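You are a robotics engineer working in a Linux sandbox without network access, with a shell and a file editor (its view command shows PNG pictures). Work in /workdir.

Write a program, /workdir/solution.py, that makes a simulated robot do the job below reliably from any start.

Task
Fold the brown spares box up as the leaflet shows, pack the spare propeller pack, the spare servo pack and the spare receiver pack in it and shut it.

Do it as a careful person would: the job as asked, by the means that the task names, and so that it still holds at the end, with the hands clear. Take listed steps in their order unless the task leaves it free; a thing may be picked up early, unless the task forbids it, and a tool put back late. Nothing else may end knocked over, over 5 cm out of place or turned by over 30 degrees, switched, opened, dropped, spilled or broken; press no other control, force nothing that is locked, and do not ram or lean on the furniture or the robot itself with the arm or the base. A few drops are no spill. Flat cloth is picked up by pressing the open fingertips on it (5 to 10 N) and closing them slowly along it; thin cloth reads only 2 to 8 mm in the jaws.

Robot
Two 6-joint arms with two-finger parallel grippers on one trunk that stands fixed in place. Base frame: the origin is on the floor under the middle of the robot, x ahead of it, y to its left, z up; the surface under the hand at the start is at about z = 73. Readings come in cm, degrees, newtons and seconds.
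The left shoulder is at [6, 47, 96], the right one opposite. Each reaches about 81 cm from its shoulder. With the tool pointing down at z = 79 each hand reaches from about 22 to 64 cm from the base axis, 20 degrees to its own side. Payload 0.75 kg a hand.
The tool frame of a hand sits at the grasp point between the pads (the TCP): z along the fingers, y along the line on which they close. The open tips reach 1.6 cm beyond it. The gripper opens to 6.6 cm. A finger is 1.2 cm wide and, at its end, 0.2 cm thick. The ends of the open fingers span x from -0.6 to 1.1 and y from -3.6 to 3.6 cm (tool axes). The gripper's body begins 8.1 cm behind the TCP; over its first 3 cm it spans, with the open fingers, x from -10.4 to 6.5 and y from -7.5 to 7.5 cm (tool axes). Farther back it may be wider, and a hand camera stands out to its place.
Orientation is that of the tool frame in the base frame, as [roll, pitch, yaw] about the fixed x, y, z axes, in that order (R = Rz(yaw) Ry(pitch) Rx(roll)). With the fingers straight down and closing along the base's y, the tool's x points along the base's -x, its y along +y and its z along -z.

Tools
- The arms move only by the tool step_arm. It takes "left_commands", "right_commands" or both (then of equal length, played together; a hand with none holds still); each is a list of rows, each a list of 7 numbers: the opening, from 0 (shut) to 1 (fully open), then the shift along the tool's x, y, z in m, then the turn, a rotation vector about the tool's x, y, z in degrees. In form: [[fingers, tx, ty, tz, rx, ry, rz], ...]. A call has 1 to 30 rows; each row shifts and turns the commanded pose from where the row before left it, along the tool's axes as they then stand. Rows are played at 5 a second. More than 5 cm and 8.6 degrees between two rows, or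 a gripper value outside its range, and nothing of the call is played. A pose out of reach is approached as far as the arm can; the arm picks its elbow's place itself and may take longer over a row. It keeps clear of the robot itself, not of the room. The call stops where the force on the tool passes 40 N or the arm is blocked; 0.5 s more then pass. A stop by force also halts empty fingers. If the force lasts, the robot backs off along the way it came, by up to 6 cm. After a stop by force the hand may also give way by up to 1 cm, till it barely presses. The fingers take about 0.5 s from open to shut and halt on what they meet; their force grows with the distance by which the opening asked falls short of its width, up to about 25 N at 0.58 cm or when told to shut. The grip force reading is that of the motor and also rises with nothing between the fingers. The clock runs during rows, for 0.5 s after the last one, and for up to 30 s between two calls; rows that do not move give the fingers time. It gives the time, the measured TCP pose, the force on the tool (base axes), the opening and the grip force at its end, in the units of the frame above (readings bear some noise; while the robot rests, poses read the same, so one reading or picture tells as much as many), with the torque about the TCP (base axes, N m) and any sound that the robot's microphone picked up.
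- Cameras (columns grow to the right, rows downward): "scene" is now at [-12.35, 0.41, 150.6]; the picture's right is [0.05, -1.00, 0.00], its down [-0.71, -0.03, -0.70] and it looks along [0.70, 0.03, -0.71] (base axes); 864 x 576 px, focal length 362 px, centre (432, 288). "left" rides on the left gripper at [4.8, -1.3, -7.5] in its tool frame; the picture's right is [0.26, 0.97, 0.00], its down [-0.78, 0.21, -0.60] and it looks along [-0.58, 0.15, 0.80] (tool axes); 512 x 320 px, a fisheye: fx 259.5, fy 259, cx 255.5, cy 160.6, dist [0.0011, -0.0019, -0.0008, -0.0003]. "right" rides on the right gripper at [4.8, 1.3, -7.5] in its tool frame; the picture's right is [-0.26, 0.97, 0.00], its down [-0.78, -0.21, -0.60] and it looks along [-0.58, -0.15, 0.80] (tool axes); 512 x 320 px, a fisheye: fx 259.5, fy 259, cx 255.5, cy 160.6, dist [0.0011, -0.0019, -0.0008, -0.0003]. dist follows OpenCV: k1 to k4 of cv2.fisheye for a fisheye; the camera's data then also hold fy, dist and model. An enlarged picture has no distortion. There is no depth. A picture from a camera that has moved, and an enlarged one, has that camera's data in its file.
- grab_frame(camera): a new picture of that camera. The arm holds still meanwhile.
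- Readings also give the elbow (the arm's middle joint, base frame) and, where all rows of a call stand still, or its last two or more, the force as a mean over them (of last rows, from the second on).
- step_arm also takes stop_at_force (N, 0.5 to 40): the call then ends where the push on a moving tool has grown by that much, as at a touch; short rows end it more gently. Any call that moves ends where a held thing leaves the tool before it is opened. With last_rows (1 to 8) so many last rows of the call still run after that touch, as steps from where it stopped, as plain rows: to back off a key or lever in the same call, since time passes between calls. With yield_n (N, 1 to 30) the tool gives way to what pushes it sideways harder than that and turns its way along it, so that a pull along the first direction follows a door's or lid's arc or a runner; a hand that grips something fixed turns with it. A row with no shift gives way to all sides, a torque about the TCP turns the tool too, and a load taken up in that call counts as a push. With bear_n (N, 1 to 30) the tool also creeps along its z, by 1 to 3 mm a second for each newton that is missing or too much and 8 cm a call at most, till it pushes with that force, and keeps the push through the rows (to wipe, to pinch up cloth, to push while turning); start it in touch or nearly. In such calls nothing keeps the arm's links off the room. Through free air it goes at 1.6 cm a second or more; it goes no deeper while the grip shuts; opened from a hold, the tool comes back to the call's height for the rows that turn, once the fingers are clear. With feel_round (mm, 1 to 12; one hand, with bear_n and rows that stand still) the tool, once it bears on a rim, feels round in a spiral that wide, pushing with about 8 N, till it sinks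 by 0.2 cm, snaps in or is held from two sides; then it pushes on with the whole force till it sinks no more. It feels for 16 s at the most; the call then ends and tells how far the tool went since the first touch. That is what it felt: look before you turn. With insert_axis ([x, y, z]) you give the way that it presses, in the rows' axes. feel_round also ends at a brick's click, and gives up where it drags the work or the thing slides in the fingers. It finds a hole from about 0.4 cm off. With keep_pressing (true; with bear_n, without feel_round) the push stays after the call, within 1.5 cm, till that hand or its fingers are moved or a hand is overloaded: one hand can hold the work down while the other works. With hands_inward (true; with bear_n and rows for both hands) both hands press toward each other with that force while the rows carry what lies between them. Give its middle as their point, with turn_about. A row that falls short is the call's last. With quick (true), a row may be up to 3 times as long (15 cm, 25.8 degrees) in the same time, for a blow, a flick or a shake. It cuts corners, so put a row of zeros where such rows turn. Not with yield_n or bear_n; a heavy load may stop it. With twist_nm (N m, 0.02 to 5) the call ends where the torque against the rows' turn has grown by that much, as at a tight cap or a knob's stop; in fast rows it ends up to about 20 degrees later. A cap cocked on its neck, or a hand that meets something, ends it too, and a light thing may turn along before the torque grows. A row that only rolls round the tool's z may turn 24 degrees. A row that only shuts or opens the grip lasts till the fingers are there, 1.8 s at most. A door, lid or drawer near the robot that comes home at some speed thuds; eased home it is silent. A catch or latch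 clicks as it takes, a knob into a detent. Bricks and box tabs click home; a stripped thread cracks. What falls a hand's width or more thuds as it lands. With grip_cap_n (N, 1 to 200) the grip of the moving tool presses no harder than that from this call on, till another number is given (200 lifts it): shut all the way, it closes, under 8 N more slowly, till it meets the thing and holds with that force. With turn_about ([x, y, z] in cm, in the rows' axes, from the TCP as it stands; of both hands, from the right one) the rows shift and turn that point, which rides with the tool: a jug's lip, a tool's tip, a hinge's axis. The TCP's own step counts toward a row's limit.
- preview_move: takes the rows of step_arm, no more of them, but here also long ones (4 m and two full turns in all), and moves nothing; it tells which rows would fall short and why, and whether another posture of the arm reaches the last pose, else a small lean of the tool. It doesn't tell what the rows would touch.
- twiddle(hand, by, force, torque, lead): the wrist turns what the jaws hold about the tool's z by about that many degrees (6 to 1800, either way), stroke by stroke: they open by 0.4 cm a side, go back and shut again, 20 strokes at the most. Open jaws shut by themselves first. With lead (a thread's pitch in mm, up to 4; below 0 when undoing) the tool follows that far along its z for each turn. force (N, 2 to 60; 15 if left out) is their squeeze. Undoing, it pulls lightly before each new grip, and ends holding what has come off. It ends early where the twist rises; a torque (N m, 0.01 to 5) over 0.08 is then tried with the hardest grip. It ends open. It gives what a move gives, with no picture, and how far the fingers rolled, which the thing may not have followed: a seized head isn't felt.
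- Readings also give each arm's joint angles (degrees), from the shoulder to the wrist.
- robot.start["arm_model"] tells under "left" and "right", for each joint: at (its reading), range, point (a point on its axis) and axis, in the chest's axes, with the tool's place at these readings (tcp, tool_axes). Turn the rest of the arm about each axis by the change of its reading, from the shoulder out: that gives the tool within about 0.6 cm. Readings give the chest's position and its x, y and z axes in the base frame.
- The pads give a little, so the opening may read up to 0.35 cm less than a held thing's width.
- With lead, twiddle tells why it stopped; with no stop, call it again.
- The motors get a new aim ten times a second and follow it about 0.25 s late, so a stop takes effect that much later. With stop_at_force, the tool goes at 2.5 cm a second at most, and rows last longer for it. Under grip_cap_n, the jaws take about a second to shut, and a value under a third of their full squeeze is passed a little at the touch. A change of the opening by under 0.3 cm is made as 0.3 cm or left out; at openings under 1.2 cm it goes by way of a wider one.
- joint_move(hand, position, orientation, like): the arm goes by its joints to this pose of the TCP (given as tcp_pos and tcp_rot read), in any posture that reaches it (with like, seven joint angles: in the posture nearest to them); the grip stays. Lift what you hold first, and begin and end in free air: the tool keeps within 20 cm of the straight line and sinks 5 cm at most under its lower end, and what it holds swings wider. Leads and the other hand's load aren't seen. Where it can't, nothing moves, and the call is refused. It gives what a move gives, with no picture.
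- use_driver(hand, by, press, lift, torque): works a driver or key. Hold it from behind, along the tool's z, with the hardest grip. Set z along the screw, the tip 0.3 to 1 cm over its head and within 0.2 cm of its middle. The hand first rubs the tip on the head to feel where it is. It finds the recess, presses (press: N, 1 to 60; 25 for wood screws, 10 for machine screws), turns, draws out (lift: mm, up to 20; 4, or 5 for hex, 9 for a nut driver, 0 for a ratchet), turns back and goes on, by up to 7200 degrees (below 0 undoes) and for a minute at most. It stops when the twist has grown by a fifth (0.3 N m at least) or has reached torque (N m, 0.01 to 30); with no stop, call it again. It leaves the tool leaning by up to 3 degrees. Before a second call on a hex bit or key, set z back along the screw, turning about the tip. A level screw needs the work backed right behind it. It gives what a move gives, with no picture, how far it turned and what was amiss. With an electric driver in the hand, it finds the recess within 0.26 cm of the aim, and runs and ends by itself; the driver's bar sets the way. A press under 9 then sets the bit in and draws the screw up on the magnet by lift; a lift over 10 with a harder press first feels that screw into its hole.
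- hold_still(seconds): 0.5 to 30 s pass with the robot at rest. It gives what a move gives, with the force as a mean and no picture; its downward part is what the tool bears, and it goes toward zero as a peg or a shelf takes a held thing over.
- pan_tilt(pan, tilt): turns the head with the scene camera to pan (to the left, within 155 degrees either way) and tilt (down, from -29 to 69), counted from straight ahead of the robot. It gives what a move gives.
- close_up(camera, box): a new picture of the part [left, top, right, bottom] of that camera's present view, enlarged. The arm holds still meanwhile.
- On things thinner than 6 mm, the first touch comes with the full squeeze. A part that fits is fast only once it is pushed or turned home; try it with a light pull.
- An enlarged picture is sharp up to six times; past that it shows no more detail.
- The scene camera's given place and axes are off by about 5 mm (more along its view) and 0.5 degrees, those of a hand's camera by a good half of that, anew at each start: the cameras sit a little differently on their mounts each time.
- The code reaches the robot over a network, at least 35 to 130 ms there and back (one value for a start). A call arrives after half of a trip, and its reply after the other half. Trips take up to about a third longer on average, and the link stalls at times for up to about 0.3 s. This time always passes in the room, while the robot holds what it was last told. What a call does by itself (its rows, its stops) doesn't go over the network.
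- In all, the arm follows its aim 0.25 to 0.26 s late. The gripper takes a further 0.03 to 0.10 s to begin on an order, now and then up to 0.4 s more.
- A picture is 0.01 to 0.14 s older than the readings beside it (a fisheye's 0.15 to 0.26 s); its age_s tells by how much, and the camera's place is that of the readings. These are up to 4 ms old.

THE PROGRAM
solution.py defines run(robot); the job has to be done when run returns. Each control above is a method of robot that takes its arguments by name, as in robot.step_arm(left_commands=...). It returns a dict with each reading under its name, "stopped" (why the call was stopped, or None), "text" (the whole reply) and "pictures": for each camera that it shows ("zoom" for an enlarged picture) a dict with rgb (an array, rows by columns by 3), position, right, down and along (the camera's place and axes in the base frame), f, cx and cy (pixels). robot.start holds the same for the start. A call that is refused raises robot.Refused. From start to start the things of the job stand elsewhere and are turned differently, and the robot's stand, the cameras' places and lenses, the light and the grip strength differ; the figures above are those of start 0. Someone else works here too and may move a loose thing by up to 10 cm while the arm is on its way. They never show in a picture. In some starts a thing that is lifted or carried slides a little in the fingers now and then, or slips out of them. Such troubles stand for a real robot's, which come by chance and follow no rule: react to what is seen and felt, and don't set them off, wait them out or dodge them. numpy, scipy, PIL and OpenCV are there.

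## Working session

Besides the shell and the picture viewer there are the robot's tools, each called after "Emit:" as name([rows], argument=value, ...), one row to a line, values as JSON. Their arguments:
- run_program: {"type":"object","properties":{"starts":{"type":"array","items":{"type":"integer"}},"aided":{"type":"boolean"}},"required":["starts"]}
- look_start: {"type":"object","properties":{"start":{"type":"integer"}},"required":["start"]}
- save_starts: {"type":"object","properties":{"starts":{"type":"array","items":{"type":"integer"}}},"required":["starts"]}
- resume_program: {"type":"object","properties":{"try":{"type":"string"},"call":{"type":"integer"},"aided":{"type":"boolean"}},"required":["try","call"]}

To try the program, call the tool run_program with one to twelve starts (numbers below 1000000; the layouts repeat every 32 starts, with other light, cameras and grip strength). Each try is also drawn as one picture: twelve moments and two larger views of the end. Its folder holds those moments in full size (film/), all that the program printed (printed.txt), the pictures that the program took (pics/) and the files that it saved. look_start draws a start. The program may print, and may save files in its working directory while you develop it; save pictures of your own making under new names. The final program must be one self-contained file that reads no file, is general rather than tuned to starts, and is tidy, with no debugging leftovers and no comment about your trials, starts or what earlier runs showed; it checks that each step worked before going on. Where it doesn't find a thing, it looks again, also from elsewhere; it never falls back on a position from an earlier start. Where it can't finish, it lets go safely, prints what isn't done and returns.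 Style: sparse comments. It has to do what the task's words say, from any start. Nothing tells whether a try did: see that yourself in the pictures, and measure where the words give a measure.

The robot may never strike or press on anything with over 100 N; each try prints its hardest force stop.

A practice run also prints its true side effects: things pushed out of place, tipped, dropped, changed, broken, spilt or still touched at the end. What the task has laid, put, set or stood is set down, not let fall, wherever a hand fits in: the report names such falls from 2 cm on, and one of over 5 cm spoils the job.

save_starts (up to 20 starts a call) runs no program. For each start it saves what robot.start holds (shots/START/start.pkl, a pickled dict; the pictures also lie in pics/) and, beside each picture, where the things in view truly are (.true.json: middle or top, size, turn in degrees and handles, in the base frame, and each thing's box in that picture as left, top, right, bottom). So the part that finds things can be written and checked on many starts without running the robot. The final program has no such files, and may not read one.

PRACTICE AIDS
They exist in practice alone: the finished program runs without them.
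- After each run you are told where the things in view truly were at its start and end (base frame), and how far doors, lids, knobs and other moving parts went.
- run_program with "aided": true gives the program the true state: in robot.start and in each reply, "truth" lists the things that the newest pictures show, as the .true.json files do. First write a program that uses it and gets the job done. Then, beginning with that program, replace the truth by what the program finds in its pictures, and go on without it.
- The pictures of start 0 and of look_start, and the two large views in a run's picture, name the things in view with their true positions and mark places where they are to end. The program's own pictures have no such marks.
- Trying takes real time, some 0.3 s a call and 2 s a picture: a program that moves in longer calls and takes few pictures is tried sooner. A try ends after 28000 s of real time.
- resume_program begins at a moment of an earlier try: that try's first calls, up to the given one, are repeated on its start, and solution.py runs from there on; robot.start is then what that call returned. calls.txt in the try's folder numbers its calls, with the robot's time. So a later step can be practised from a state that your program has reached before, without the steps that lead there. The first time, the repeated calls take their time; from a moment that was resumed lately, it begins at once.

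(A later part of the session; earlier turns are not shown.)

```bash
cd /workdir; cat src/e_job.py src/f_fold.py
```

```text
LOOKS = ((0, 90, -110), (40, 50, -55), (50, 95, 0), (22, 115, 55), (42, 90, 120), (5, 90, 10), (45, 60, 60), (35, 100, -70), (15, 10, 120))
REACH = 55.5
BODY = np.vstack([block(np.linspace(-4, 2, 3), np.linspace(-7.5, 7.5, 7), (-7.3, -11)), block(np.linspace(-11, 6.5, 8), (-2.5, 2.5), (-7, -14)),
                  block((-2, 2), (-5.5, 5.5), (-2, -5))]) - TIP


def within_reach(h, tip, R):
    """The same fingertip place, with the tool leaning toward the shoulder as far as that takes."""
    axis = np.cross(tip - h.chain.s, UP)
    for lean in range(0, 60, 2):
        S = spin(axis, lean) @ R
        if np.linalg.norm(tip - S[:, 2] * (HAND + TIP[2]) - h.chain.s) < REACH:
            break
    return dict(tip=tip, R=S)


def apart(pose, other):
    return np.linalg.norm(pose[:2] - other[:2]) + 20 * abs(wrap(np.radians(pose[2] - other[2])))


class Job:
    def __init__(self, robot):
        self.rig, self.box, self.table = Rig(robot, robot.start), Box(), None
        self.packs = [Pack('servo', (6, 4.5, 2), 0), Pack('receiver', (7, 4.5, 2), 2), Pack('propeller', (13.5, 4, 1.8), 1)]
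        self.scene = self.holding = None

    def fly(self, h, tip, R, finger=0, **_):
        """Goes by the joints; a swing far out to the side is drawn in, clear of the furniture beside the table."""
        if h.tip[0] > 40 and max(h.tip[1] * h.side, tip[1] * h.side) > 27:
            self.rig.jump(h, **within_reach(h, np.array([33, h.tip[1], TABLE + 24]), h.R))
        self.rig.jump(h, tip - R[:, 1] * finger * JAW, R)

    def rest(self, *hands):
        for h in hands or self.rig.hands:
            self.fly(h, np.array([23, 40. * h.side, 102]), tool(-UP, [0, 1, 0]))

    def inboard(self, tip, R):
        """The fingertip place, shifted till the hand is over the table: furniture stands close beside its far part."""
        X, table = tip + BODY @ R.T, self.table
        y = X[X[:, 0] > table.near + 22.5, 1]
        return tip + [0, max(0, table.right + .5 - y.min(initial=0)) - max(0, y.max(initial=0) - table.left + .5), 0]

    def travel(self, h, tip, R):
        """Comes down to a hovering pose from above everything."""
        tip = self.inboard(tip, R)
        self.fly(h, **within_reach(h, np.array([min(tip[0], 32), tip[1], TABLE + 24]), R))
        self.rig.go(h, [dict(within_reach(h, place, R), speed=16) for place in (tip * [1, 1, 0] + (TABLE + 22) * UP, tip)])

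    def withdraw(self):
        """Lets go, and backs both hands off."""
        rig, self.holding = self.rig, None
        rig.sync()
        rig.move(*[[dict(grip=min(1, h.gap / OPEN + .3)), dict(rows=4)] for h in rig.hands])
        for h in rig.hands:
            for way in (-5 * h.R[:, 2], 7 * UP):
                try:
                    if h.tip[2] < TABLE + 24:
                        rig.go(h, [dict(within_reach(h, h.tip + way, h.R), speed=6)])
                except Stuck:
                    rig.sync()
        self.rest()

    def zoom(self, X):
        picture = self.scene
        v = (X @ self.rig.flip - picture['position']) @ np.c_[picture['right'], picture['down'], picture['along']]
        uv = v[:, :2] / v[:, 2:] * picture['f'] + [picture['cx'], picture['cy']]
        half = max(50, (np.ptp(uv, axis=0) / [3, 2]).max() + 8) * np.array([1.5, 1])
        middle = np.clip((uv.min(0) + uv.max(0)) / 2, half, picture['rgb'].shape[1::-1] - half)
        frame = np.clip(np.r_[middle - half, middle + half], 0, picture['rgb'].shape[1::-1] * 2).astype(int).tolist()
        return View(self.rig, self.rig.call('close_up', camera='scene', box=frame)['pictures']['zoom'])

    def overview(self):
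        return self.zoom(block((22, 72), (-54, 54), [TABLE]))

    def view_from(self, h):
        return View(self.rig, self.rig.call('grab_frame', camera=h.name)['pictures'][h.name], h)

    def look(self, *hands, scans=()):
        """Updates the box's pose and creases; each scan is a crease and the range of angles it may have."""
        box = self.box
        for attempt in range(3):
            if attempt == 2:
                self.withdraw()
            if attempt:
                box.sweep(self.overview())
            X = np.vstack(corners(box.shape()) + [X for name, _, high in scans for X in corners(shape_of(box.pose, {**box.angles, name: high}))])
            views = [self.zoom(X)] + [self.view_from(h) for h in hands if attempt < 2]
            box.fit(views, (2, 1, .5), False)
            for scan in scans:
                box.scan(views, *scan)
            if box.fit(views) > .5:
                if attempt == 2:
                    raise Stuck('the box was lost from sight')
                return
        raise Stuck('the box is not to be seen')

    def approach(self, *stations, scans=()):
        """Sends hands to their stations, and looks from there."""
        pose = self.box.pose
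        for h, station in stations:
            self.fly(h, **station)
        self.look(*(h for h, _ in stations), scans=scans)
        if apart(pose, self.box.pose) > 2.5:
            raise Stuck('the box has moved')
        return self.box.frame()

    def survey(self):
        rig, box = self.rig, self.box
        rig.call('pan_tilt', pan=0, tilt=55)
        self.rest()
        self.scene = rig.call('grab_frame', camera='scene')['pictures']['scene']
        box.sweep(self.overview())
        if np.cos(np.radians(box.pose[2])) > 0:
            self.rig = Rig(rig.robot, rig.last, rig.flip[1, 1] > 0)
            box.pose = box.pose * [1, -1, -1] + [0, 0, 180]
        box.pose[2] %= 360
        view = self.zoom(np.vstack(corners(box.shape())))
        for reach in (2, 1, .5):
            adjust(self.rig, box, [Edges(box.shape(), view, reach)])

    def map_table(self):
        self.table = Table(self.overview(), np.array([self.box.pose] + [pack.pose for pack in self.packs]))

    def calibrate(self):
        """Looks at the flat blank from many sides, to learn where the hands and the cameras truly are."""
        rig, box = self.rig, self.box
        self.look()
        found = list(box.found)
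        for h in rig.hands:
            rig.go(h, [dict(grip=1)])
            aim = box.frame()[0](0, 4 - 10 * h.side)
            aim[:2] = np.clip(aim[:2], (37, -14), (40, 14)) * [1, 0] + [0, h.side * np.clip(aim[1] * h.side, 5, 16)]
            for lean, heading, roll in LOOKS:
                R = tool(tan(lean) * rz(-np.radians(heading) * h.side)[:, 0] - UP, [0, 1, 0])
                R = R @ rz(np.radians(roll) * h.side - h.joints(aim - 16 * R[:, 2], R)[5])
                rig.jump(h, **within_reach(h, aim + R @ [3, 0, -16], R))
                rig.call('hold_still', seconds=.5)
                edges = register(box.shape(), self.view_from(h))
                if edges:
                    found.append(edges)
                    if sum(e.view.hand is h for e in found) in (1, 3):
                        adjust(rig, box, found)
            self.rest(h)
        error = adjust(rig, box, found)
        rig.sync()
        pose = box.pose
        self.look()
        return error < .06 and apart(pose, box.pose) < .4 and all(sum(e.view.hand is h for e in found) >= 5 for h in rig.hands)


PIN = 19
FAR_SIDE, BACK_PLACE, WING_PLACE, LID_PLACE = np.array([(37, 2.5, 180), (36.5, 2, 180), (38, 3, 180), (37, 3.5, 172)])


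def side_place(job, s):
    table = job.table
    return np.array([max(43.5, table.near + 15.4), np.clip((table.left + table.right) / 2 + 9, 3, 6), 180]) if s > 0 else FAR_SIDE


def drag(job, goal):
    """Slides the blank under two fingertips."""
    rig, box = job.rig, job.box
    A, B = rig.hands
    spots = {A: (0, -4), B: (0, 20)}

    def stance(h, pose, z):
        G = rz(np.radians(pose[2]))
        return within_reach(h, np.array([*pose[:2], TABLE + z]) + G @ [*spots[h], 0], tool(G[:, 1] * h.side * tan(20) - UP, -h.side * G[:, 0]))
    for _ in range(4):
        if apart(box.pose, goal) < 1.5:
            return
        job.approach(*((h, stance(h, box.pose, 11)) for h in (B, A)))
        rig.move(*[[dict(stance(h, box.pose, 1.5), grip=0), dict(stance(h, box.pose, .3), speed=3), dict(force=-7 * UP), dict(rows=2)] for h in (A, B)])
        paths = {h: [] for h in (A, B)}
        for share in np.linspace(0, 1, int(apart(box.pose, goal)) + 4)[1:]:
            for h, path in paths.items():
                push = stance(h, goal, .3)['tip'] - h.tip
                path.append(dict(stance(h, box.pose + (goal - box.pose) * share, .3), force=-7 * UP + min(6, 3 * len(path) + 3) * push / max(1, np.linalg.norm(push))))
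        rig.move(*[path + [dict(rows=2)] for path in paths.values()])
        rig.move(*[[dict(force=NONE), within_reach(h, h.tip + 4 * UP, h.R), dict(within_reach(h, h.tip + 11 * UP, h.R), grip=1)] for h in (A, B)])
        box.pose = goal
        job.look()
    raise Stuck('the blank does not slide')


def pin_station(box, y, x=0):
    P, ex, ey = box.frame()
    return dict(tip=P(x, y, 10), R=tool(-ey * .9 - UP, ex))


def pin(job, y, force, x=0, grip=1):
    """Hand B holds the blank down with its fingertips."""
    P, B = job.box.frame()[0], job.rig.B
    job.rig.go(B, [dict(tip=P(x, y, 1.7), grip=grip), dict(tip=P(x, y, .4), speed=3), dict(force=-5 * UP), dict(rows=1)])
    job.rig.go(B, [dict(tip=B.at, force=-force * UP)])


def unpin(job):
    return [dict(force=NONE), dict(tip=job.rig.B.tip + 7 * UP + 2 * job.box.frame()[2]), dict(tip=job.rig.B.tip + 11 * UP + 5 * job.box.frame()[2], grip=1)]


class Side:
    """The outer finger of hand A at one of the two sides; x counts outward."""
    WIDTH, PUSH = 4.75, 17

    def __init__(self, job, s):
        self.job, self.rig, self.s, self.edge, self.floor = job, job.rig, s, 13.2, 0

    def at(self, x, z, **more):
        (P, ex, ey), s = self.job.box.frame(), self.s
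        R = tool(-s * ex * tan(12) + ey * tan(12 if s > 0 else 20) - UP, ex - s * ey * tan(13))
        return dict(tip=P(s * x, -4.5, z), R=R, finger=s, **more)

    def push(self, inward, up):
        return -inward * self.s * self.job.box.frame()[1] + up * UP

    def where(self):
        P, ex, _ = self.job.box.frame()
        p = self.rig.A.finger(self.s) - P(0, 0)
        return self.s * p @ ex, p[2]

    def lift(self):
        """Breaks the crease: pushed against the cut edge, the pad lifts it by friction."""
        rig, at, push = self.rig, self.at, self.push
        rig.move([dict(grip=1), at(14.4, 1.5), at(14.4, .1, speed=3), dict(force=-6 * UP), dict(rows=2)])
        self.floor = self.where()[1]
        rig.move([at(13.2, self.floor, force=-7 * UP, speed=3), dict(force=push(self.PUSH, -6), rows=5), dict(rows=2)],
                 [dict(rows=3), dict(force=push(-.7 * self.PUSH, -PIN), rows=5)])
        edge, aim, log = self.where()[0], 8, []
        note(self.job, 'edge', self.floor, self.where(), rig.A.felt, rig.B.felt, (rig.A.at - rig.A.tip) * 10, (rig.B.at - rig.B.tip) * 10, peek=rig.A)
        for _ in range(9):
            sn, cs = sincos(min(aim, 30))
            up = min(aim / 12, 1) * ((7 - self.PUSH * sn) / cs + 4)
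            rig.move([at(edge - self.WIDTH * (1 - cs), self.floor + self.WIDTH * sincos(aim)[0], force=push(self.PUSH, up), speed=3, rows=2), dict(rows=1)])
            x, z = self.where()
            angle = np.degrees(np.arcsin(np.clip((z - self.floor) / self.WIDTH, -1, 1)))
            before, edge = edge, x + self.WIDTH * (1 - sincos(angle)[1])
            log += [angle, edge]
            note(self.job, ' ', aim, angle, edge, rig.A.felt, rig.B.felt, (rig.A.at - rig.A.tip) * 10, (rig.B.at - rig.B.tip) * 10, peek=rig.A)
            if edge < before - 1 or angle > 27:
                break
            aim += min(8, max(2.5, .6 * (31 - angle)))
        note(self.job, 'lift', self.floor, log, aim, rig.A.felt, rig.B.felt, peek=rig.A)
        rig.move([dict(force=NONE), at(14.4, 2.6, speed=5), at(14.4, 10)], [dict(force=-PIN * UP, rows=2)])

    def swept(self, a):
        sn, cs = sincos(a)
        z = np.interp(a, [15, 45, 75], [0, 2, 3.2]) if a < 78 else 3.3 * sn
        x = self.WIDTH * cs - (self.WIDTH * sn - z) * tan(12) if a < 78 else 3.3 * cs
        force = self.push(np.interp(a, [15, 45, 75, 135], [13, 10, 8, 7]), np.interp(a, [15, 25, 45, 75, 135], [0, 6, 2, -1, -9]))
        return self.at(8.9 + x, self.floor + z, grip=np.interp(a, [60, 90], [1, .6]), force=force, speed=3)

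    def sweep(self, start, depth):
        """Turns the side far over, as it springs back, and presses it that much deeper than it first goes."""
        rig, at, A = self.rig, self.at, self.rig.A
        if start < 45:
            rig.move([at(14.3, 1.5, grip=1), at(14.3, .1, speed=3), dict(force=-5 * UP), dict(rows=1)])
            self.floor = self.where()[1]
            rig.move([at(13, self.floor, speed=3), dict(force=self.push(12, -4))], [dict(force=self.push(-4, -PIN))])
        else:
            rig.move([at(12, 10, grip=1), at(12, 3, speed=6)], [dict(force=self.push(-4, -PIN))])
        for angles in ((15, 22, 30), (45, 60), (75, 90, 105), (120, 133))[2 * (start >= 45):]:
            rig.move([self.swept(a) for a in angles] + [dict(rows=1)])
        rig.move([dict(rows=4)])
        x, z = self.where()
        log = []
        for _ in range(15 if z > 1.5 else 0):
            rig.move([dict(force=A.force - 1.3 * UP, tip=A.tip + self.push(.04, -.05)), dict(rows=1)])
            log.append(z - self.where()[1])
            if z - self.where()[1] > depth or A.felt[2] > 28:
                break
        note(self.job, 'pressed', x, z, self.where(), len(log), log[-3:], A.felt, peek=A)
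        rig.move([dict(self.swept(120), force=self.push(3, 0)), dict(self.swept(100), force=NONE), at(10.5, 4, speed=4, grip=.8), at(11, 12, grip=1)],
                 [dict(force=-PIN * UP)])


def fold_side(job, s):
    rig, box, side = job.rig, job.box, Side(job, s)
    name, ears = ('side', s), [('front ear', s), ('back ear', s)]
    drag(job, side_place(job, s))
    job.approach((rig.A, side.at(14.4, 10)), (rig.B, pin_station(box, -.5, s)))
    if box.angles[name] < 7:
        pin(job, -.5, PIN, s)
        side.lift()
        rig.move([], unpin(job))
        job.look(rig.A, scans=[(name, 0, 24)])
        if box.angles[name] < 6:
            raise Stuck('the side stays flat')
    depth = .6
    for _ in range(3):
        pin(job, 3, PIN, grip=0)
        side.sweep(box.angles[name], depth)
        rig.move([], unpin(job))
        box.angles.update(dict.fromkeys(ears, -5))
        job.look(rig.A, scans=[(name, 0, 108)] + [(ear, -45, 15) for ear in ears])
        if not 45 < box.angles[name] < 85:
            break
        depth += .03 * (87 - box.angles[name])


def twist_ear(job, h, name, s):
    """Grips an ear from above, turns it right back onto its side, and lets it spring out to square."""
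    rig, box, ear = job.rig, job.box, (name, s)
    P, ex, ey = box.frame()
    end, reach = (-1, 4.5) if name == 'front ear' else (1, 4.2)

    def pose(a, back=0, **more):
        up = spin(-s * ey, 91) @ ex * s
        flap = spin(end * s * up, a) @ ey * end
        return dict(tip=P(8.65 * s, 8.82 * end, .15) + up * (2.7 + back) + flap * reach, R=tool(-up, np.cross(up, flap) * flip), **more)

    def stroke():
        """The angles that the wrist's roll allows."""
        angles = np.linspace(box.angles[ear], 160, 17)
        rolls = [abs(h.joints(w['tip'], w['R'])[5]) for w in map(pose, angles)]
        return angles[np.maximum.accumulate(rolls) < 2.95]
    lengths = {}
    for flip in (1, -1):
        lengths[flip] = len(stroke())
    flip = max(lengths, key=lengths.get)
    P, ex, ey = job.approach((h, pose(box.angles[ear], 8)), scans=[(ear, -45, 120)])
    angles = stroke()
    if len(angles) < 6:
        raise Stuck(f'the wrist cannot turn the {name}')
    rig.go(h, [pose(angles[0], 4, grip=.7), pose(angles[0], speed=6), dict(grip=0, rows=3), dict(rows=2)])
    if h.gap < .08:
        raise Stuck(f'the {name} is not in the jaws')
    rig.go(h, [pose(a) for a in angles[1:]] + [dict(rows=1)])
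    note(job, 'ear', h.gap, h.felt, angles[[0, -1]], peek=h)
    rig.call('hold_still', seconds=3)
    rest = box.angles[ear] = angles[0] + (angles[-1] - angles[0]) / 2 if angles[-1] < 120 else angles[-1] - 70
    rig.go(h, [pose(a) for a in np.linspace(angles[-1], rest, 6)[1:]] + [dict(grip=.3), dict(rows=2), pose(rest, 4), pose(rest, 8, grip=1)])
    job.look(h, scans=[(ear, -20, 130)])


def fold_front_ear(job, s):
    drag(job, FAR_SIDE)
    job.approach((job.rig.B, pin_station(job.box, 11.5)))
    pin(job, 11.5, 15)
    twist_ear(job, job.rig.A, 'front ear', s)
    job.rig.move([], unpin(job))


def lift_front(job):
    """Bends the inner wall's end off the table, so that a finger can get under it."""
    rig, box = job.rig, job.box
    A, B = rig.hands
    P, ex, ey = box.frame()
    length, push = 9.5, 13

    def at(y, z, **more):
        return dict(tip=P(0, y, z), R=tool(ey * tan(11) - UP, -ey), finger=1, **more)
    P, ex, ey = job.approach((A, at(-20.2, 11)), (B, pin_station(box, 3)))
    pin(job, 3, PIN)
    rig.move([dict(grip=1), at(-20.2, 1.5), at(-20.2, .1, speed=3), dict(force=-6 * UP), dict(rows=2)])
    floor = A.finger(1)[2] - TABLE
    rig.move([at(-18.7, floor, force=4 * ey - 5 * UP, speed=3), dict(force=push * ey - 5 * UP, rows=4), dict(rows=2)],
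             [dict(rows=3), dict(force=-PIN * UP - .3 * push * ey, rows=4)])
    edge = (A.finger(1) - P(0, 0)) @ ey

    def lift(a):
        sn, cs = sincos(a)
        return at(edge + length * (1 - cs), floor + length * sn, force=push * (ey * cs - UP * sn) + min(a / 15, 1) * 5.5 * (UP * cs + ey * sn), speed=4)
    rig.move([lift(a) for a in (0, 5, 10, 15, 20)] + [dict(rows=1)])
    note(job, 'front lift', floor, edge, A.finger(1)[2] - TABLE, A.felt, peek=A)
    rig.move([dict(force=NONE), at(-20.5, 5.5), at(-20.5, 11)], [dict(force=-PIN * UP)])
    rig.move([], unpin(job))
    box.angles.update(top=10, inner=2)
    job.look(A, scans=[('top', 0, 30)])


def raise_front(job):
    rig, box = job.rig, job.box
    A, B = rig.hands
    P, ex, ey = box.frame()

    def at(y, z, lean, gap, fy=0, fz=0, speed=4):
        return dict(tip=P(0, y, z), R=tool(ey * tan(lean) - UP, -ey), finger=1, grip=gap / OPEN, force=fy * ey + fz * UP, speed=speed)

    def held(a, b, push):
        (sa, ca), (sb, cb) = sincos(a), sincos(b)
        return at(-9.15 - 4.7 * ca - 2.8 * cb + .3 * cb, 4.7 * sa + 2.8 * sb - .1, 89 - b, 0, push * sa, push * ca, 6)
    P, ex, ey = job.approach((A, at(-20.3, 10, 34, OPEN)), (B, pin_station(box, 5)))
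    pin(job, 5, 11)
    rig.move([dict(grip=1), at(-20.2, 1.3, 34, OPEN, speed=8), at(-20.2, 0, 34, OPEN, 0, -3, 3), dict(rows=1)])
    z = A.finger(1)[2] - TABLE + .15
    rig.move([at(y, z, 34, OPEN, speed=3) for y in (-20.2, -17.4)])
    rig.move([at(-16.8, .6, 34, 5, 4, 3), at(-16, 1.5, 34, 3.5, 4, 3), at(-15.5, 2, 34, 2, 4, 3), dict(rows=1), at(-15.5, 2.2, 34, 0, 3, 3), dict(rows=3)])
    note(job, 'scoop', z, A.gap, A.felt, peek=A)
    if not .08 < A.gap < 1.2:
        raise Stuck('the inner wall is not in the jaws')
    for rows in (((15, 55, 5), (30, 60, 6), (45, 70, 6)), ((60, 78, 6), (72, 88, 5), (82, 100, 4))):
        rig.move([held(*row) for row in rows] + [dict(rows=2)])
    note(job, 'raised', A.gap, A.felt, peek=A)
    rig.move([dict(rows=8), at(-10.5, 6.8, 4, 2, 2), at(-12.9, 6.2, 19, 4), at(-16.7, 5.6, 29, 6, speed=6), at(-20, 11, 35, 6, speed=10)])
    rig.move([], unpin(job))
    box.angles.update(front=45, top=15, inner=3)
    job.look(A, scans=[('front', 0, 70)])


def roll_front(job):
    """Rolls the inner wall over the ears, pinches it home, and presses its tabs into their slots."""
    rig, box = job.rig, job.box
    A, B = rig.hands
    P, ex, ey = box.frame()

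    def at(y, z, lean, gap, fy=0, fz=0, speed=4):
        return dict(tip=P(0, y, z), R=tool(ey * tan(lean) - UP, -ey), finger=-1, grip=gap / OPEN, force=fy * ey + fz * UP, speed=speed)
    P, ex, ey = job.approach((A, at(-19.2, 12.5, 40, 4)), (B, pin_station(box, 5)))
    pin(job, 5, 11)
    rig.move([at(-19.2, 12.5, 40, 4), at(-19.2, 6, 41, 4, speed=10), at(-15.7, 5.8, 41, 4, speed=8)])
    rig.move([at(*row) for row in ((-12.7, 7.05, 41, 4, 3, 1), (-10.2, 7.55, 41, 4, 3, 0), (-8.5, 7.05, 37, 4.2, 3, -2))])
    rig.move([at(*row) for row in ((-7.5, 6, 26, 4.2, 3, -4), (-6.9, 4.7, 15, 4.3, 2, -6), (-6.35, 3.35, 4, 4.1, 2, -7), (-6, 2.2, -1, 3.7, 0, -6),
                                   (-6.2, 1.3, -1, 3.3, 0, -5), (-6.8, 1.1, -1, 2.6, 0, -3), (-7.5, 1.2, -1, 1.9), (-8.2, 1.4, -1, 1.2, 0, 1),
                                   (-8.5, 1.5, -1, 0, 0, 1))] + [dict(rows=2)])
    rig.clicks = 0
    for _ in range(4):
        rig.move([dict(rows=4)])
        if A.gap < 1:
            break
    note(job, 'pinched', A.gap, A.felt, peek=A)
    for force in (16, 20, 23, 26, 26, 28):
        if rig.clicks >= 2:
            break
        rig.move([dict(force=-force * UP), dict(rows=3)])
    note(job, 'pressed', force, rig.clicks, A.gap, A.felt, A.at[2] - TABLE)
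    rig.move([dict(force=NONE), dict(grip=.4), dict(rows=4), dict(tip=A.tip + 10 * UP)], [dict(rows=14)] + unpin(job))
    box.angles.update(front=89, top=82, inner=99)
    job.look(A)
```

```bash
cd /workdir; cat src/g_back.py src/h_pack.py
```

```text
def hold_tray(job, x=0):
    """Takes the doubled front wall in hand A, at x along it."""
    rig, A = job.rig, job.rig.A
    if job.holding == x and .6 < A.gap < 1.3:
        return
    P, ex, ey = job.box.frame()

    def at(z, **more):
        return dict(tip=P(x, -8.8, z), R=tool(-UP - ex * x * .05, -ey), **more)
    release_tray(job)
    P, ex, ey = job.approach((A, at(11)))
    rig.move([dict(grip=.5), at(6), at(1.9, speed=6), dict(grip=0, rows=2), dict(force=-3 * UP, rows=3)])
    if not .6 < A.gap < 1.3:
        raise Stuck('the front wall is not in the jaws')
    job.holding = x


def release_tray(job):
    A = job.rig.A
    if job.holding is not None:
        job.holding = None
        job.rig.move([dict(force=NONE), dict(grip=.4), dict(rows=4), dict(tip=A.tip + 9 * UP)])
        job.look()


def carry(job, goal, x=0):
    rig, box, A = job.rig, job.box, job.rig.A
    for _ in range(4):
        if apart(box.pose, goal) < 1.2:
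            return hold_tray(job, x)
        hold_tray(job)
        G = rz(np.radians(goal[2] - box.pose[2]))
        tip = np.array([*goal[:2], TABLE]) + G @ (A.tip - box.frame()[0](0, 0))
        rig.move([dict(tip=A.tip + .7 * UP, force=NONE), dict(tip=tip + .7 * UP, R=G @ A.R, speed=5), dict(tip=tip), dict(force=-3 * UP), dict(rows=1)])
        box.pose = goal
        job.look()
    raise Stuck('the tray does not follow the hand')


def fold_back_ear(job, s):
    carry(job, BACK_PLACE, -5.5 if s > 0 else 3)
    twist_ear(job, job.rig.B, 'back ear', s)


def lid_axes(box, angle):
    S = spin(box.frame()[1], angle)
    return S @ box.frame()[2], S[:, 2]


def lid_slope(box):
    """The slope of the line from the back wall's foot to the end of the lid."""
    return box.angles['back'] + box.angles['lid'] * .79


def fold_back_wall(job):
    """Tips the tray to get a finger under the lid's end, and swings the lid up under tension."""
    rig, box = job.rig, job.box
    A, B = rig.hands
    carry(job, LID_PLACE)
    P, ex, ey = box.frame()

    def under(y, z, gap=OPEN, **more):
        return dict(tip=P(0, y, z), R=tool(-ey * tan(35) - UP, -ey), finger=-1, grip=gap / OPEN, **more)

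    def lifted(b, gap):
        sn, cs = sincos(b)
        return under(9.15 + 23.1 * cs, 23.1 * sn, gap, speed=8)

    def held(b, back=0, gap=0, **more):
        d, n = lid_axes(box, min(b, 55 + b / 3))
        return dict(tip=P(0, 9.15, .15) + lid_axes(box, b)[0] * (23.3 + back), R=tool(-d, n), grip=gap / OPEN, **more)
    P, ex, ey = job.approach((B, under(36.2, 9)))
    rig.move([], [under(36.2, 1, speed=6), dict(rows=1)])
    flat, S = dict(tip=A.tip, R=A.R), spin(ex, 16)
    rig.move([dict(force=NONE), dict(tip=P(0, -9.3) + S @ (A.tip - P(0, -9.3)), R=S @ A.R), dict(rows=1)])
    rig.move([], [under(32.4, 1, speed=5)])
    rig.move([dict(rows=2), dict(flat, rows=6), dict(force=-5 * UP)], [lifted(b, OPEN) for b in (10, 20)])
    rig.move([], [lifted(b, gap) for b, gap in ((30, 5), (40, 3), (50, 1.5))] + [held(55), dict(rows=3)])
    note(job, 'lid', B.gap, B.felt, peek=B)
    if B.gap < .08:
        raise Stuck('the lid is not in the jaws')
    rig.move([], [held(b, force=2 * lid_axes(box, b)[0]) for b in (65, 75, 85, 93, 102)] + [dict(rows=1)])
    note(job, 'up', B.gap, B.felt, peek=B)
    rig.move([], [dict(rows=15)] + [held(b, force=NONE) for b in (90, 78, 65, 52, 44)] + [held(42, 0, 4), dict(rows=2), held(42, 7, 4)])
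    box.angles.update(back=32, lid=2)
    job.look(scans=[('back', 0, 60)])


def fold_wing(job, s, top=156):
    """Lifts the lid by the wing, and turns the wing back onto it."""
    rig, box, B = job.rig, job.box, job.rig.B
    carry(job, WING_PLACE if s > 0 else LID_PLACE)
    P, ex, ey = box.frame()
    rest = lid_slope(box)

    def pose(b, a, back=0, **more):
        d = lid_axes(box, b + (b - rest) / 4)[0]
        hinge = P(8.25 * s, 9.15, .15) + 4.7 * lid_axes(box, b)[0] + np.interp(b, [48, 63], [12, 13.8]) * d
        tilt = np.interp(a, [50, 150], [8, 42]) if b > 55 else -4
        S, (d2, n2) = spin(-s * d, a), lid_axes(box, 70)
        return dict(tip=hinge + S @ (s * ex * 2.8) + back * d2, R=S @ tool(-d2 - s * ex * tan(tilt), -s * n2), **more)
    P, ex, ey = job.approach((B, pose(rest, 0, 10)))
    rig.move([dict(force=-7 * UP)], [dict(grip=1)] + [pose(b, 0, speed=6) for b in (rest, 48, 56)] + [pose(63, 0, speed=6, grip=.4), dict(grip=0, rows=2), dict(rows=2)])
    note(job, 'wing', B.gap, B.felt, peek=B)
    if B.gap < .08:
        raise Stuck('the wing is not in the jaws')
    rig.move([], [pose(63, a) for a in np.linspace(0, top, 13)[1:]] + [dict(rows=1)])
    note(job, 'turned', B.gap, B.felt, peek=B)
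    rig.call('hold_still', seconds=3)
    rig.move([], [pose(63, a) for a in np.linspace(top, top - 55, 5)[1:]] + [dict(grip=.4), dict(rows=2), pose(63, top - 55, 8)])
    box.angles['wing', s] = 88
    job.look(B, scans=[('back', 20, 60), (('wing', s), 0, 120)])


def fold_flap(job, top=102):
    rig, box, B = job.rig, job.box, job.rig.B
    carry(job, LID_PLACE)
    P, ex, ey = box.frame()
    slope, start = lid_slope(box), max(0, box.angles['flap'])

    def pose(a, back=0, gap=0, **more):
        d, n = lid_axes(box, slope + a)
        return dict(tip=P(0, 9.15, .15) + lid_axes(box, slope)[0] * 22 + d * (1.1 + back), R=tool(-d, n), grip=gap / OPEN, **more)
    P, ex, ey = job.approach((B, pose(start, 8)))
    rig.move([dict(force=-7 * UP)], [pose(start, 8, OPEN), pose(start, 0, OPEN, speed=6), pose(start, rows=4), dict(rows=2)])
    if B.gap < .08:
        raise Stuck('the flap is not in the jaws')
    rig.move([], [pose(a, force=2 * lid_axes(box, slope)[0]) for a in np.linspace(start, top, 8)[1:]] + [dict(rows=1)])
    note(job, 'flap', B.gap, B.felt, peek=B)
    rig.move([], [dict(rows=5)] + [pose(a, force=NONE) for a in (85, 70, 55)] + [pose(50, 0, 4), dict(rows=2), pose(50, 8, 4)])
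    box.angles['flap'] = 52
    job.look(B, scans=[('back', 20, 60), ('flap', 0, 90)])


SEATS = {'servo': (3.3, -3, 90), 'receiver': (-3.3, -3, 90), 'propeller': (0, 4.6, 0)}


def distance_to(mask):
    return cv2.distanceTransform((mask == 0).astype(np.uint8), cv2.DIST_L2, 5) * CELL


def footprint(things, margin):
    mask = np.zeros(GRID.shape[:2], np.uint8)
    for X in things:
        fill(mask, cv2.convexHull(X[:, :2].astype(np.float32))[:, 0], GRID[0, 0])
    return distance_to(mask) <= margin


def cells(X):
    k = np.clip(np.round((X[..., :2] - GRID[0, 0]) / CELL).astype(int), 0, np.array(GRID.shape[:2]) - 1)
    return k[..., 0], k[..., 1]


def hand_for(job, pack):
    return min(job.rig.hands, key=lambda h: np.linalg.norm(pack.pose[:2] - h.chain.s[:2]))


def find_pack(job, pack):
    """Looks with the head, then with the arms out of the way, then with each hand over its half of the table."""
    rig = job.rig
    if pack.find(job.overview()):
        return
    job.rest()
    if pack.find(job.overview()):
        return
    for h in rig.hands:
        for x, y in ((33, 36), (36, 24), (42, 14)):
            rig.jump(h, **within_reach(h, np.array([x, y * h.side, TABLE + 26]), tool(-UP, [0, 1, 0])))
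            if pack.find(job.view_from(h)) or pack.find(job.overview()):
                return
        job.rest(h)
    raise Stuck(f'the {pack.name} pack is not to be seen')


def room(job, h, tip, R):
    """How far the open hand stays from the card, the leaflet and the robot, and within the table."""
    X = tip + BODY @ R.T
    rim = points(job.box.shape(), RIM_PANEL, RIM[:, 0])
    foot = GRID[job.table.leaflet]
    leaflet = np.linalg.norm((X[:, :2] - (X[:, 2:] - TABLE) * [.2, 0])[:, None] - foot[::7], axis=2).min(initial=9)
    return min(np.linalg.norm(X[:, None] - rim[::3], axis=2).min(), leaflet, X[:, 0].min() - 14.3, 3 - np.linalg.norm(job.inboard(tip, R) - tip) / 2)


def grasps(h, tip, yaw):
    """The two upright tool turns that close across a pack lying at this yaw, if the wrist allows them."""
    turns = [tool(-UP, s * rz(np.radians(yaw))[:, 1]) for s in (1, -1)]
    return sorted((R for R in turns if abs(h.joints(tip, R)[5]) < 2.95), key=lambda R: abs(h.joints(tip, R)[5]))


def way_up(job, h, spot, R, height=9):
    """Waypoints from just over a pack up to that height, stepping in from the table's edge first."""
    return [dict(within_reach(h, tip, R), speed=7) for tip in (spot + 2.9 * UP, job.inboard(spot + 2.9 * UP, R), job.inboard(spot + height * UP, R))]


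def pull_closer(job, h, pack):
    rig, (c, _) = job.rig, pack.axes()
    way = (h.chain.s - c) * [1, 1, 0]
    goal = c + unit(way * [1, .5, 0]) * (np.linalg.norm(way) - 51)
    R = within_reach(h, c + 2 * UP, tool(-UP, np.cross(way, UP)))['R']
    job.travel(h, c + 12 * UP, R)
    if not pack.find(job.view_from(h)) or np.linalg.norm(pack.axes()[0] - c) > 2:
        return
    c, top = pack.axes()[0], pack.size[2] * UP
    rig.go(h, [dict(grip=0), dict(tip=c + top + 1.5 * UP, R=R), dict(tip=c + top, speed=3), dict(force=-4 * UP), dict(rows=1),
               dict(tip=goal + top, speed=4), dict(force=NONE), dict(tip=goal + 14 * UP)])


def pick(job, pack):
    """Takes the pack in the nearer hand, and returns that hand."""
    rig = job.rig
    find_pack(job, pack)
    for _ in range(6):
        h, (c, _) = hand_for(job, pack), pack.axes()
        if np.linalg.norm((c - h.chain.s)[:2]) > 56.5:
            pull_closer(job, h, pack)
            find_pack(job, pack)
            continue
        R = max(grasps(h, c + UP, pack.pose[2]), key=lambda R: room(job, h, c + UP, R))
        job.travel(h, c + 11 * UP + R[:, 0] * pack.size[0] / 3, R)
        rig.go(h, [dict(grip=1, rows=2), dict(rows=1)])
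        before = pack.pose
        if not pack.find(job.view_from(h)):
            find_pack(job, pack)
        c, axes = pack.axes()
        if np.linalg.norm(before[:2] - c[:2]) > 2.5 or abs(axes[:, 1] @ R[:, 1]) < .9 or np.linalg.norm((h.tip - c)[:2]) > 11:
            continue
        R = tool(-UP, axes[:, 1] * np.sign(axes[:, 1] @ R[:, 1]))
        floor = CARD * in_tray(job, pack)
        rig.go(h, way_up(job, h, c + floor * UP, R)[::-1] + [dict(tip=c + (floor + .6) * UP, speed=5), dict(grip=0, rows=3), dict(rows=2)])
        note(job, 'grip', pack.name, h.gap, h.felt)
        if holds(h, pack):
            return h
        rig.go(h, [dict(grip=1), dict(rows=3)] + way_up(job, h, c, R))
        find_pack(job, pack)
    raise Stuck(f'the {pack.name} pack does not come into the jaws')


def holds(h, pack):
    return abs(h.gap - pack.size[1] + .1) < .5


def set_down(job, h, pack, spot, yaw, height):
    """Carries the pack at that height to the spot, and opens once it bears on something."""
    rig, R0 = job.rig, h.R
    R = min(grasps(h, spot + UP, yaw), key=lambda R: abs(h.joints(spot + UP, R)[5] - h.q[5]) / 20 - room(job, h, spot + 2 * UP, R))
    turn = h.joints(spot + UP, R)[5] - h.q[5] - (h.joints(spot + UP, R)[0] - h.q[0])
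    path, down = way_up(job, h, h.tip - .6 * UP, R0, height), way_up(job, h, spot, R, height)[::-1]
    start, end = path[-1]['tip'], down[0]['tip']
    for share in np.linspace(0, 1, 13)[1:]:
        S = R0 @ rz(turn * share)
        path.append(within_reach(h, job.inboard(start + (end - start) * share, S), S))
    rig.go(h, path)
    if holds(h, pack):
        rig.go(h, down + [dict(tip=spot + .6 * UP, R=R, force=-2 * UP, speed=3), dict(rows=1)])
        note(job, 'set', h.gap, h.felt, h.at - h.tip)
        rig.go(h, [dict(grip=min(1, (pack.size[1] + 1.2) / OPEN), rows=2), dict(rows=3), dict(force=NONE)] + way_up(job, h, spot, R, max(11, height)))


def work_area(job, margin):
    """What the blank and the fingers will sweep."""
    near, start = side_place(job, 1), job.box.pose
    path = [a + (b - a) * share for a, b in ((start, near), (near, FAR_SIDE)) for share in np.linspace(0, 1, 9)] + [BACK_PLACE]
    area = footprint([X for pose in path for X in corners(shape_of(pose, {}))], margin)
    for pose, x, y in ((near, (13, 16), (-7, -2)), (FAR_SIDE, (-16, -13), (-7, -2)), (FAR_SIDE, (-2, 2), (-23, -19)), (BACK_PLACE, (-2, 2), (34, 38.5))):
        area |= footprint([block(x, y, [0]) @ rz(np.radians(pose[2])).T + [*pose[:2], 0]], margin)
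    return area


def in_the_way(job, pack, margin=1.4):
    return (work_area(job, margin) & footprint([pack.corners()], 0)).any()


def parking_place(job, pack):
    """The nearest free place within reach, with wide margins if the table allows them."""
    h = hand_for(job, pack)
    spots = GRID[::2, ::2].reshape(-1, 2)
    spots = spots[(np.linalg.norm(spots - h.chain.s[:2], axis=1) < 55.5) & (spots[:, 0] > max(27, job.table.near + 2))]
    others = [other.corners() for other in job.packs if other is not pack]
    for margin in (1.8, 1, .4):
        taken = work_area(job, margin) | footprint(others, 1.5 + margin) | (distance_to(job.table.leaflet) < 4 + 2 * margin)
        clear, options = distance_to(taken | (distance_to(job.table.top) > 1.8 - margin)), []
        for yaw in (pack.pose[2], 0, 45, 90, 135):
            rim = (block(np.linspace(-.5, .5, 9), (-.5, 0, .5), [0]) * pack.size) @ rz(np.radians(yaw)).T
            gap = clear[cells(spots[:, None] + rim[:, :2])].min(1)
            cost = np.linalg.norm(spots - pack.pose[:2], axis=1) - 12 * np.minimum(gap, 2) + 100 * (gap == 0)
            options.append((cost.min(), *spots[cost.argmin()], yaw))
        cost, *pose = min(options)
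        if cost < 60:
            return np.array(pose)
    raise Stuck(f'there is no room for the {pack.name} pack')


def park(job, pack):
    x, y, yaw = parking_place(job, pack)
    h = pick(job, pack)
    set_down(job, h, pack, np.array([x, y, TABLE]), yaw, 4)
    job.rest(h)
    find_pack(job, pack)


def in_tray(job, pack):
    P, ex, ey = job.box.frame()
    return bool((np.abs((pack.corners() - P(0, .2)) @ np.c_[ex, ey]) < 8.7).all())


def stow(job, pack):
    carry(job, LID_PLACE) if apart(job.box.pose, LID_PLACE) > 3 else None
    release_tray(job)
    job.rest()
    h = pick(job, pack)
    job.look()
    x, y, yaw = SEATS[pack.name]
    P, _, ey = job.box.frame()
    over_lid = (h.tip - P(0, 0)) @ ey > 9
    set_down(job, h, pack, P(x, y, CARD), job.box.pose[2] + yaw, np.vstack(corners(job.box.shape()))[:, 2].max() - TABLE + 3 if over_lid else 7.2)
    job.rest(h)
    job.look()
    find_pack(job, pack)


def shut_lid(job):
    """B tips the lid over while A backs the tray; then B backs it while A steers the flap in behind the front wall."""
    rig, box = job.rig, job.box
    A, B = rig.hands
    P, ex, ey = box.frame()

    def back(y, z, lean, fy=0, fz=0, speed=6):
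        return dict(tip=P(0, y, z), R=tool(-ey * tan(lean) - UP, -ey), grip=0, force=fy * ey + fz * UP, speed=speed)

    def on_lid(phi, lean):
        sn, cs = sincos(phi)
        return back(9.05 - 5 * cs + .3 * sn, 4.85 + 5 * sn + .3 * cs, lean, -5 * sn, -6 * cs, 4)

    def front(y, z, fy=0, fz=0, speed=3, pitch=47, gap=2.9):
        return dict(tip=P(0, y, z), R=tool(ey * tan(pitch) - UP, -ey), grip=gap / OPEN, finger=1, force=fy * ey + fz * UP, speed=speed)

    def opening():
        return np.degrees(np.arcsin((corners(box.shape())[NAMES.index('flap')][0, 2] - TABLE - 4.85) / 17.3))
    P, ex, ey = job.approach((A, front(-15, 11)), (B, back(38, 22, 78)))
    rig.move([front(-11.6, 3.3, speed=8, gap=0), front(-10, 3.3, gap=0)], [back(38, 22, 78), back(37, 9.2, 78, speed=10), back(25, 9.2, 78, speed=8)])
    rig.move([dict(rows=6), front(-9.7, 3.3, 2, gap=0)], [back(17.7, 11.2, 78), back(12.7, 11.2, 76), back(9.3, 10.2, 72, -3), dict(rows=1)])
    rig.move([], [on_lid(phi, lean) for phi, lean in ((80, 65), (65, 52), (50, 40), (35, 25), (27, 18))] + [dict(rows=1)])
    rig.move([front(-12, 4, gap=0), front(-16, 8.5, speed=8), front(-15, 13.5, speed=8)])
    aim = 27
    box.angles.update(back=88, lid=66)
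    for _ in range(4):
        job.look(A, scans=[('lid', 45, 84)])
        note(job, 'opening', opening(), B.felt)
        if abs(opening() - 20) < 2:
            break
        aim += .8 * (20 - opening())
        rig.move([], [on_lid(aim, 18), dict(rows=1)])
    P, ex, ey = box.frame()
    rig.move([front(-9.5, 12.5, speed=6), front(-9.5, 9.25, 0, -1), front(-9.3, 8.55, 1, -2), dict(rows=1)])
    note(job, 'A on', A.felt, peek=A)
    rig.move([], [dict(force=NONE), dict(tip=B.tip + 1.5 * UP), back(10.8, 7, 30), back(10.7, 4, 40), back(9.2, 3.8, 40, -2, speed=3), dict(rows=1)])
    for row in ((-8.7, 7.95, 2, -2), (-8.1, 7.15, 4, -2), (-8, 6.05, 4, -2), (-8.2, 5.15, 3, -3)):
        rig.move([front(*row), dict(rows=1)], [back(9.2, 3.8, 40, min(-2, -row[2])), dict(rows=1)])
        note(job, 'tuck', A.felt, peek=A)
    rig.move([front(-8.7, 5.5), front(-10.6, 7.5), front(-10.6, 9.5, gap=0, pitch=20), front(-5.9, 8.5, gap=0, pitch=20)], [back(9.5, 3.8, 40, -1)])
    rig.move([front(-5.9, 5.1, 0, -3, 3, 20, 0), dict(rows=2), front(-5.9, 5.1, 0, -6, 3, 20, 0), dict(rows=3)])
    note(job, 'down', A.felt, A.at[2] - TABLE, peek=A)
    rig.move([dict(force=NONE), dict(tip=A.tip + 10 * UP - 5 * ey)], [dict(force=NONE), back(12, 4, 40), back(16, 12, 40)])
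    box.angles.update(back=88, lid=92, flap=85)
    job.rest()
    job.look(scans=[('lid', 60, 96)])
```

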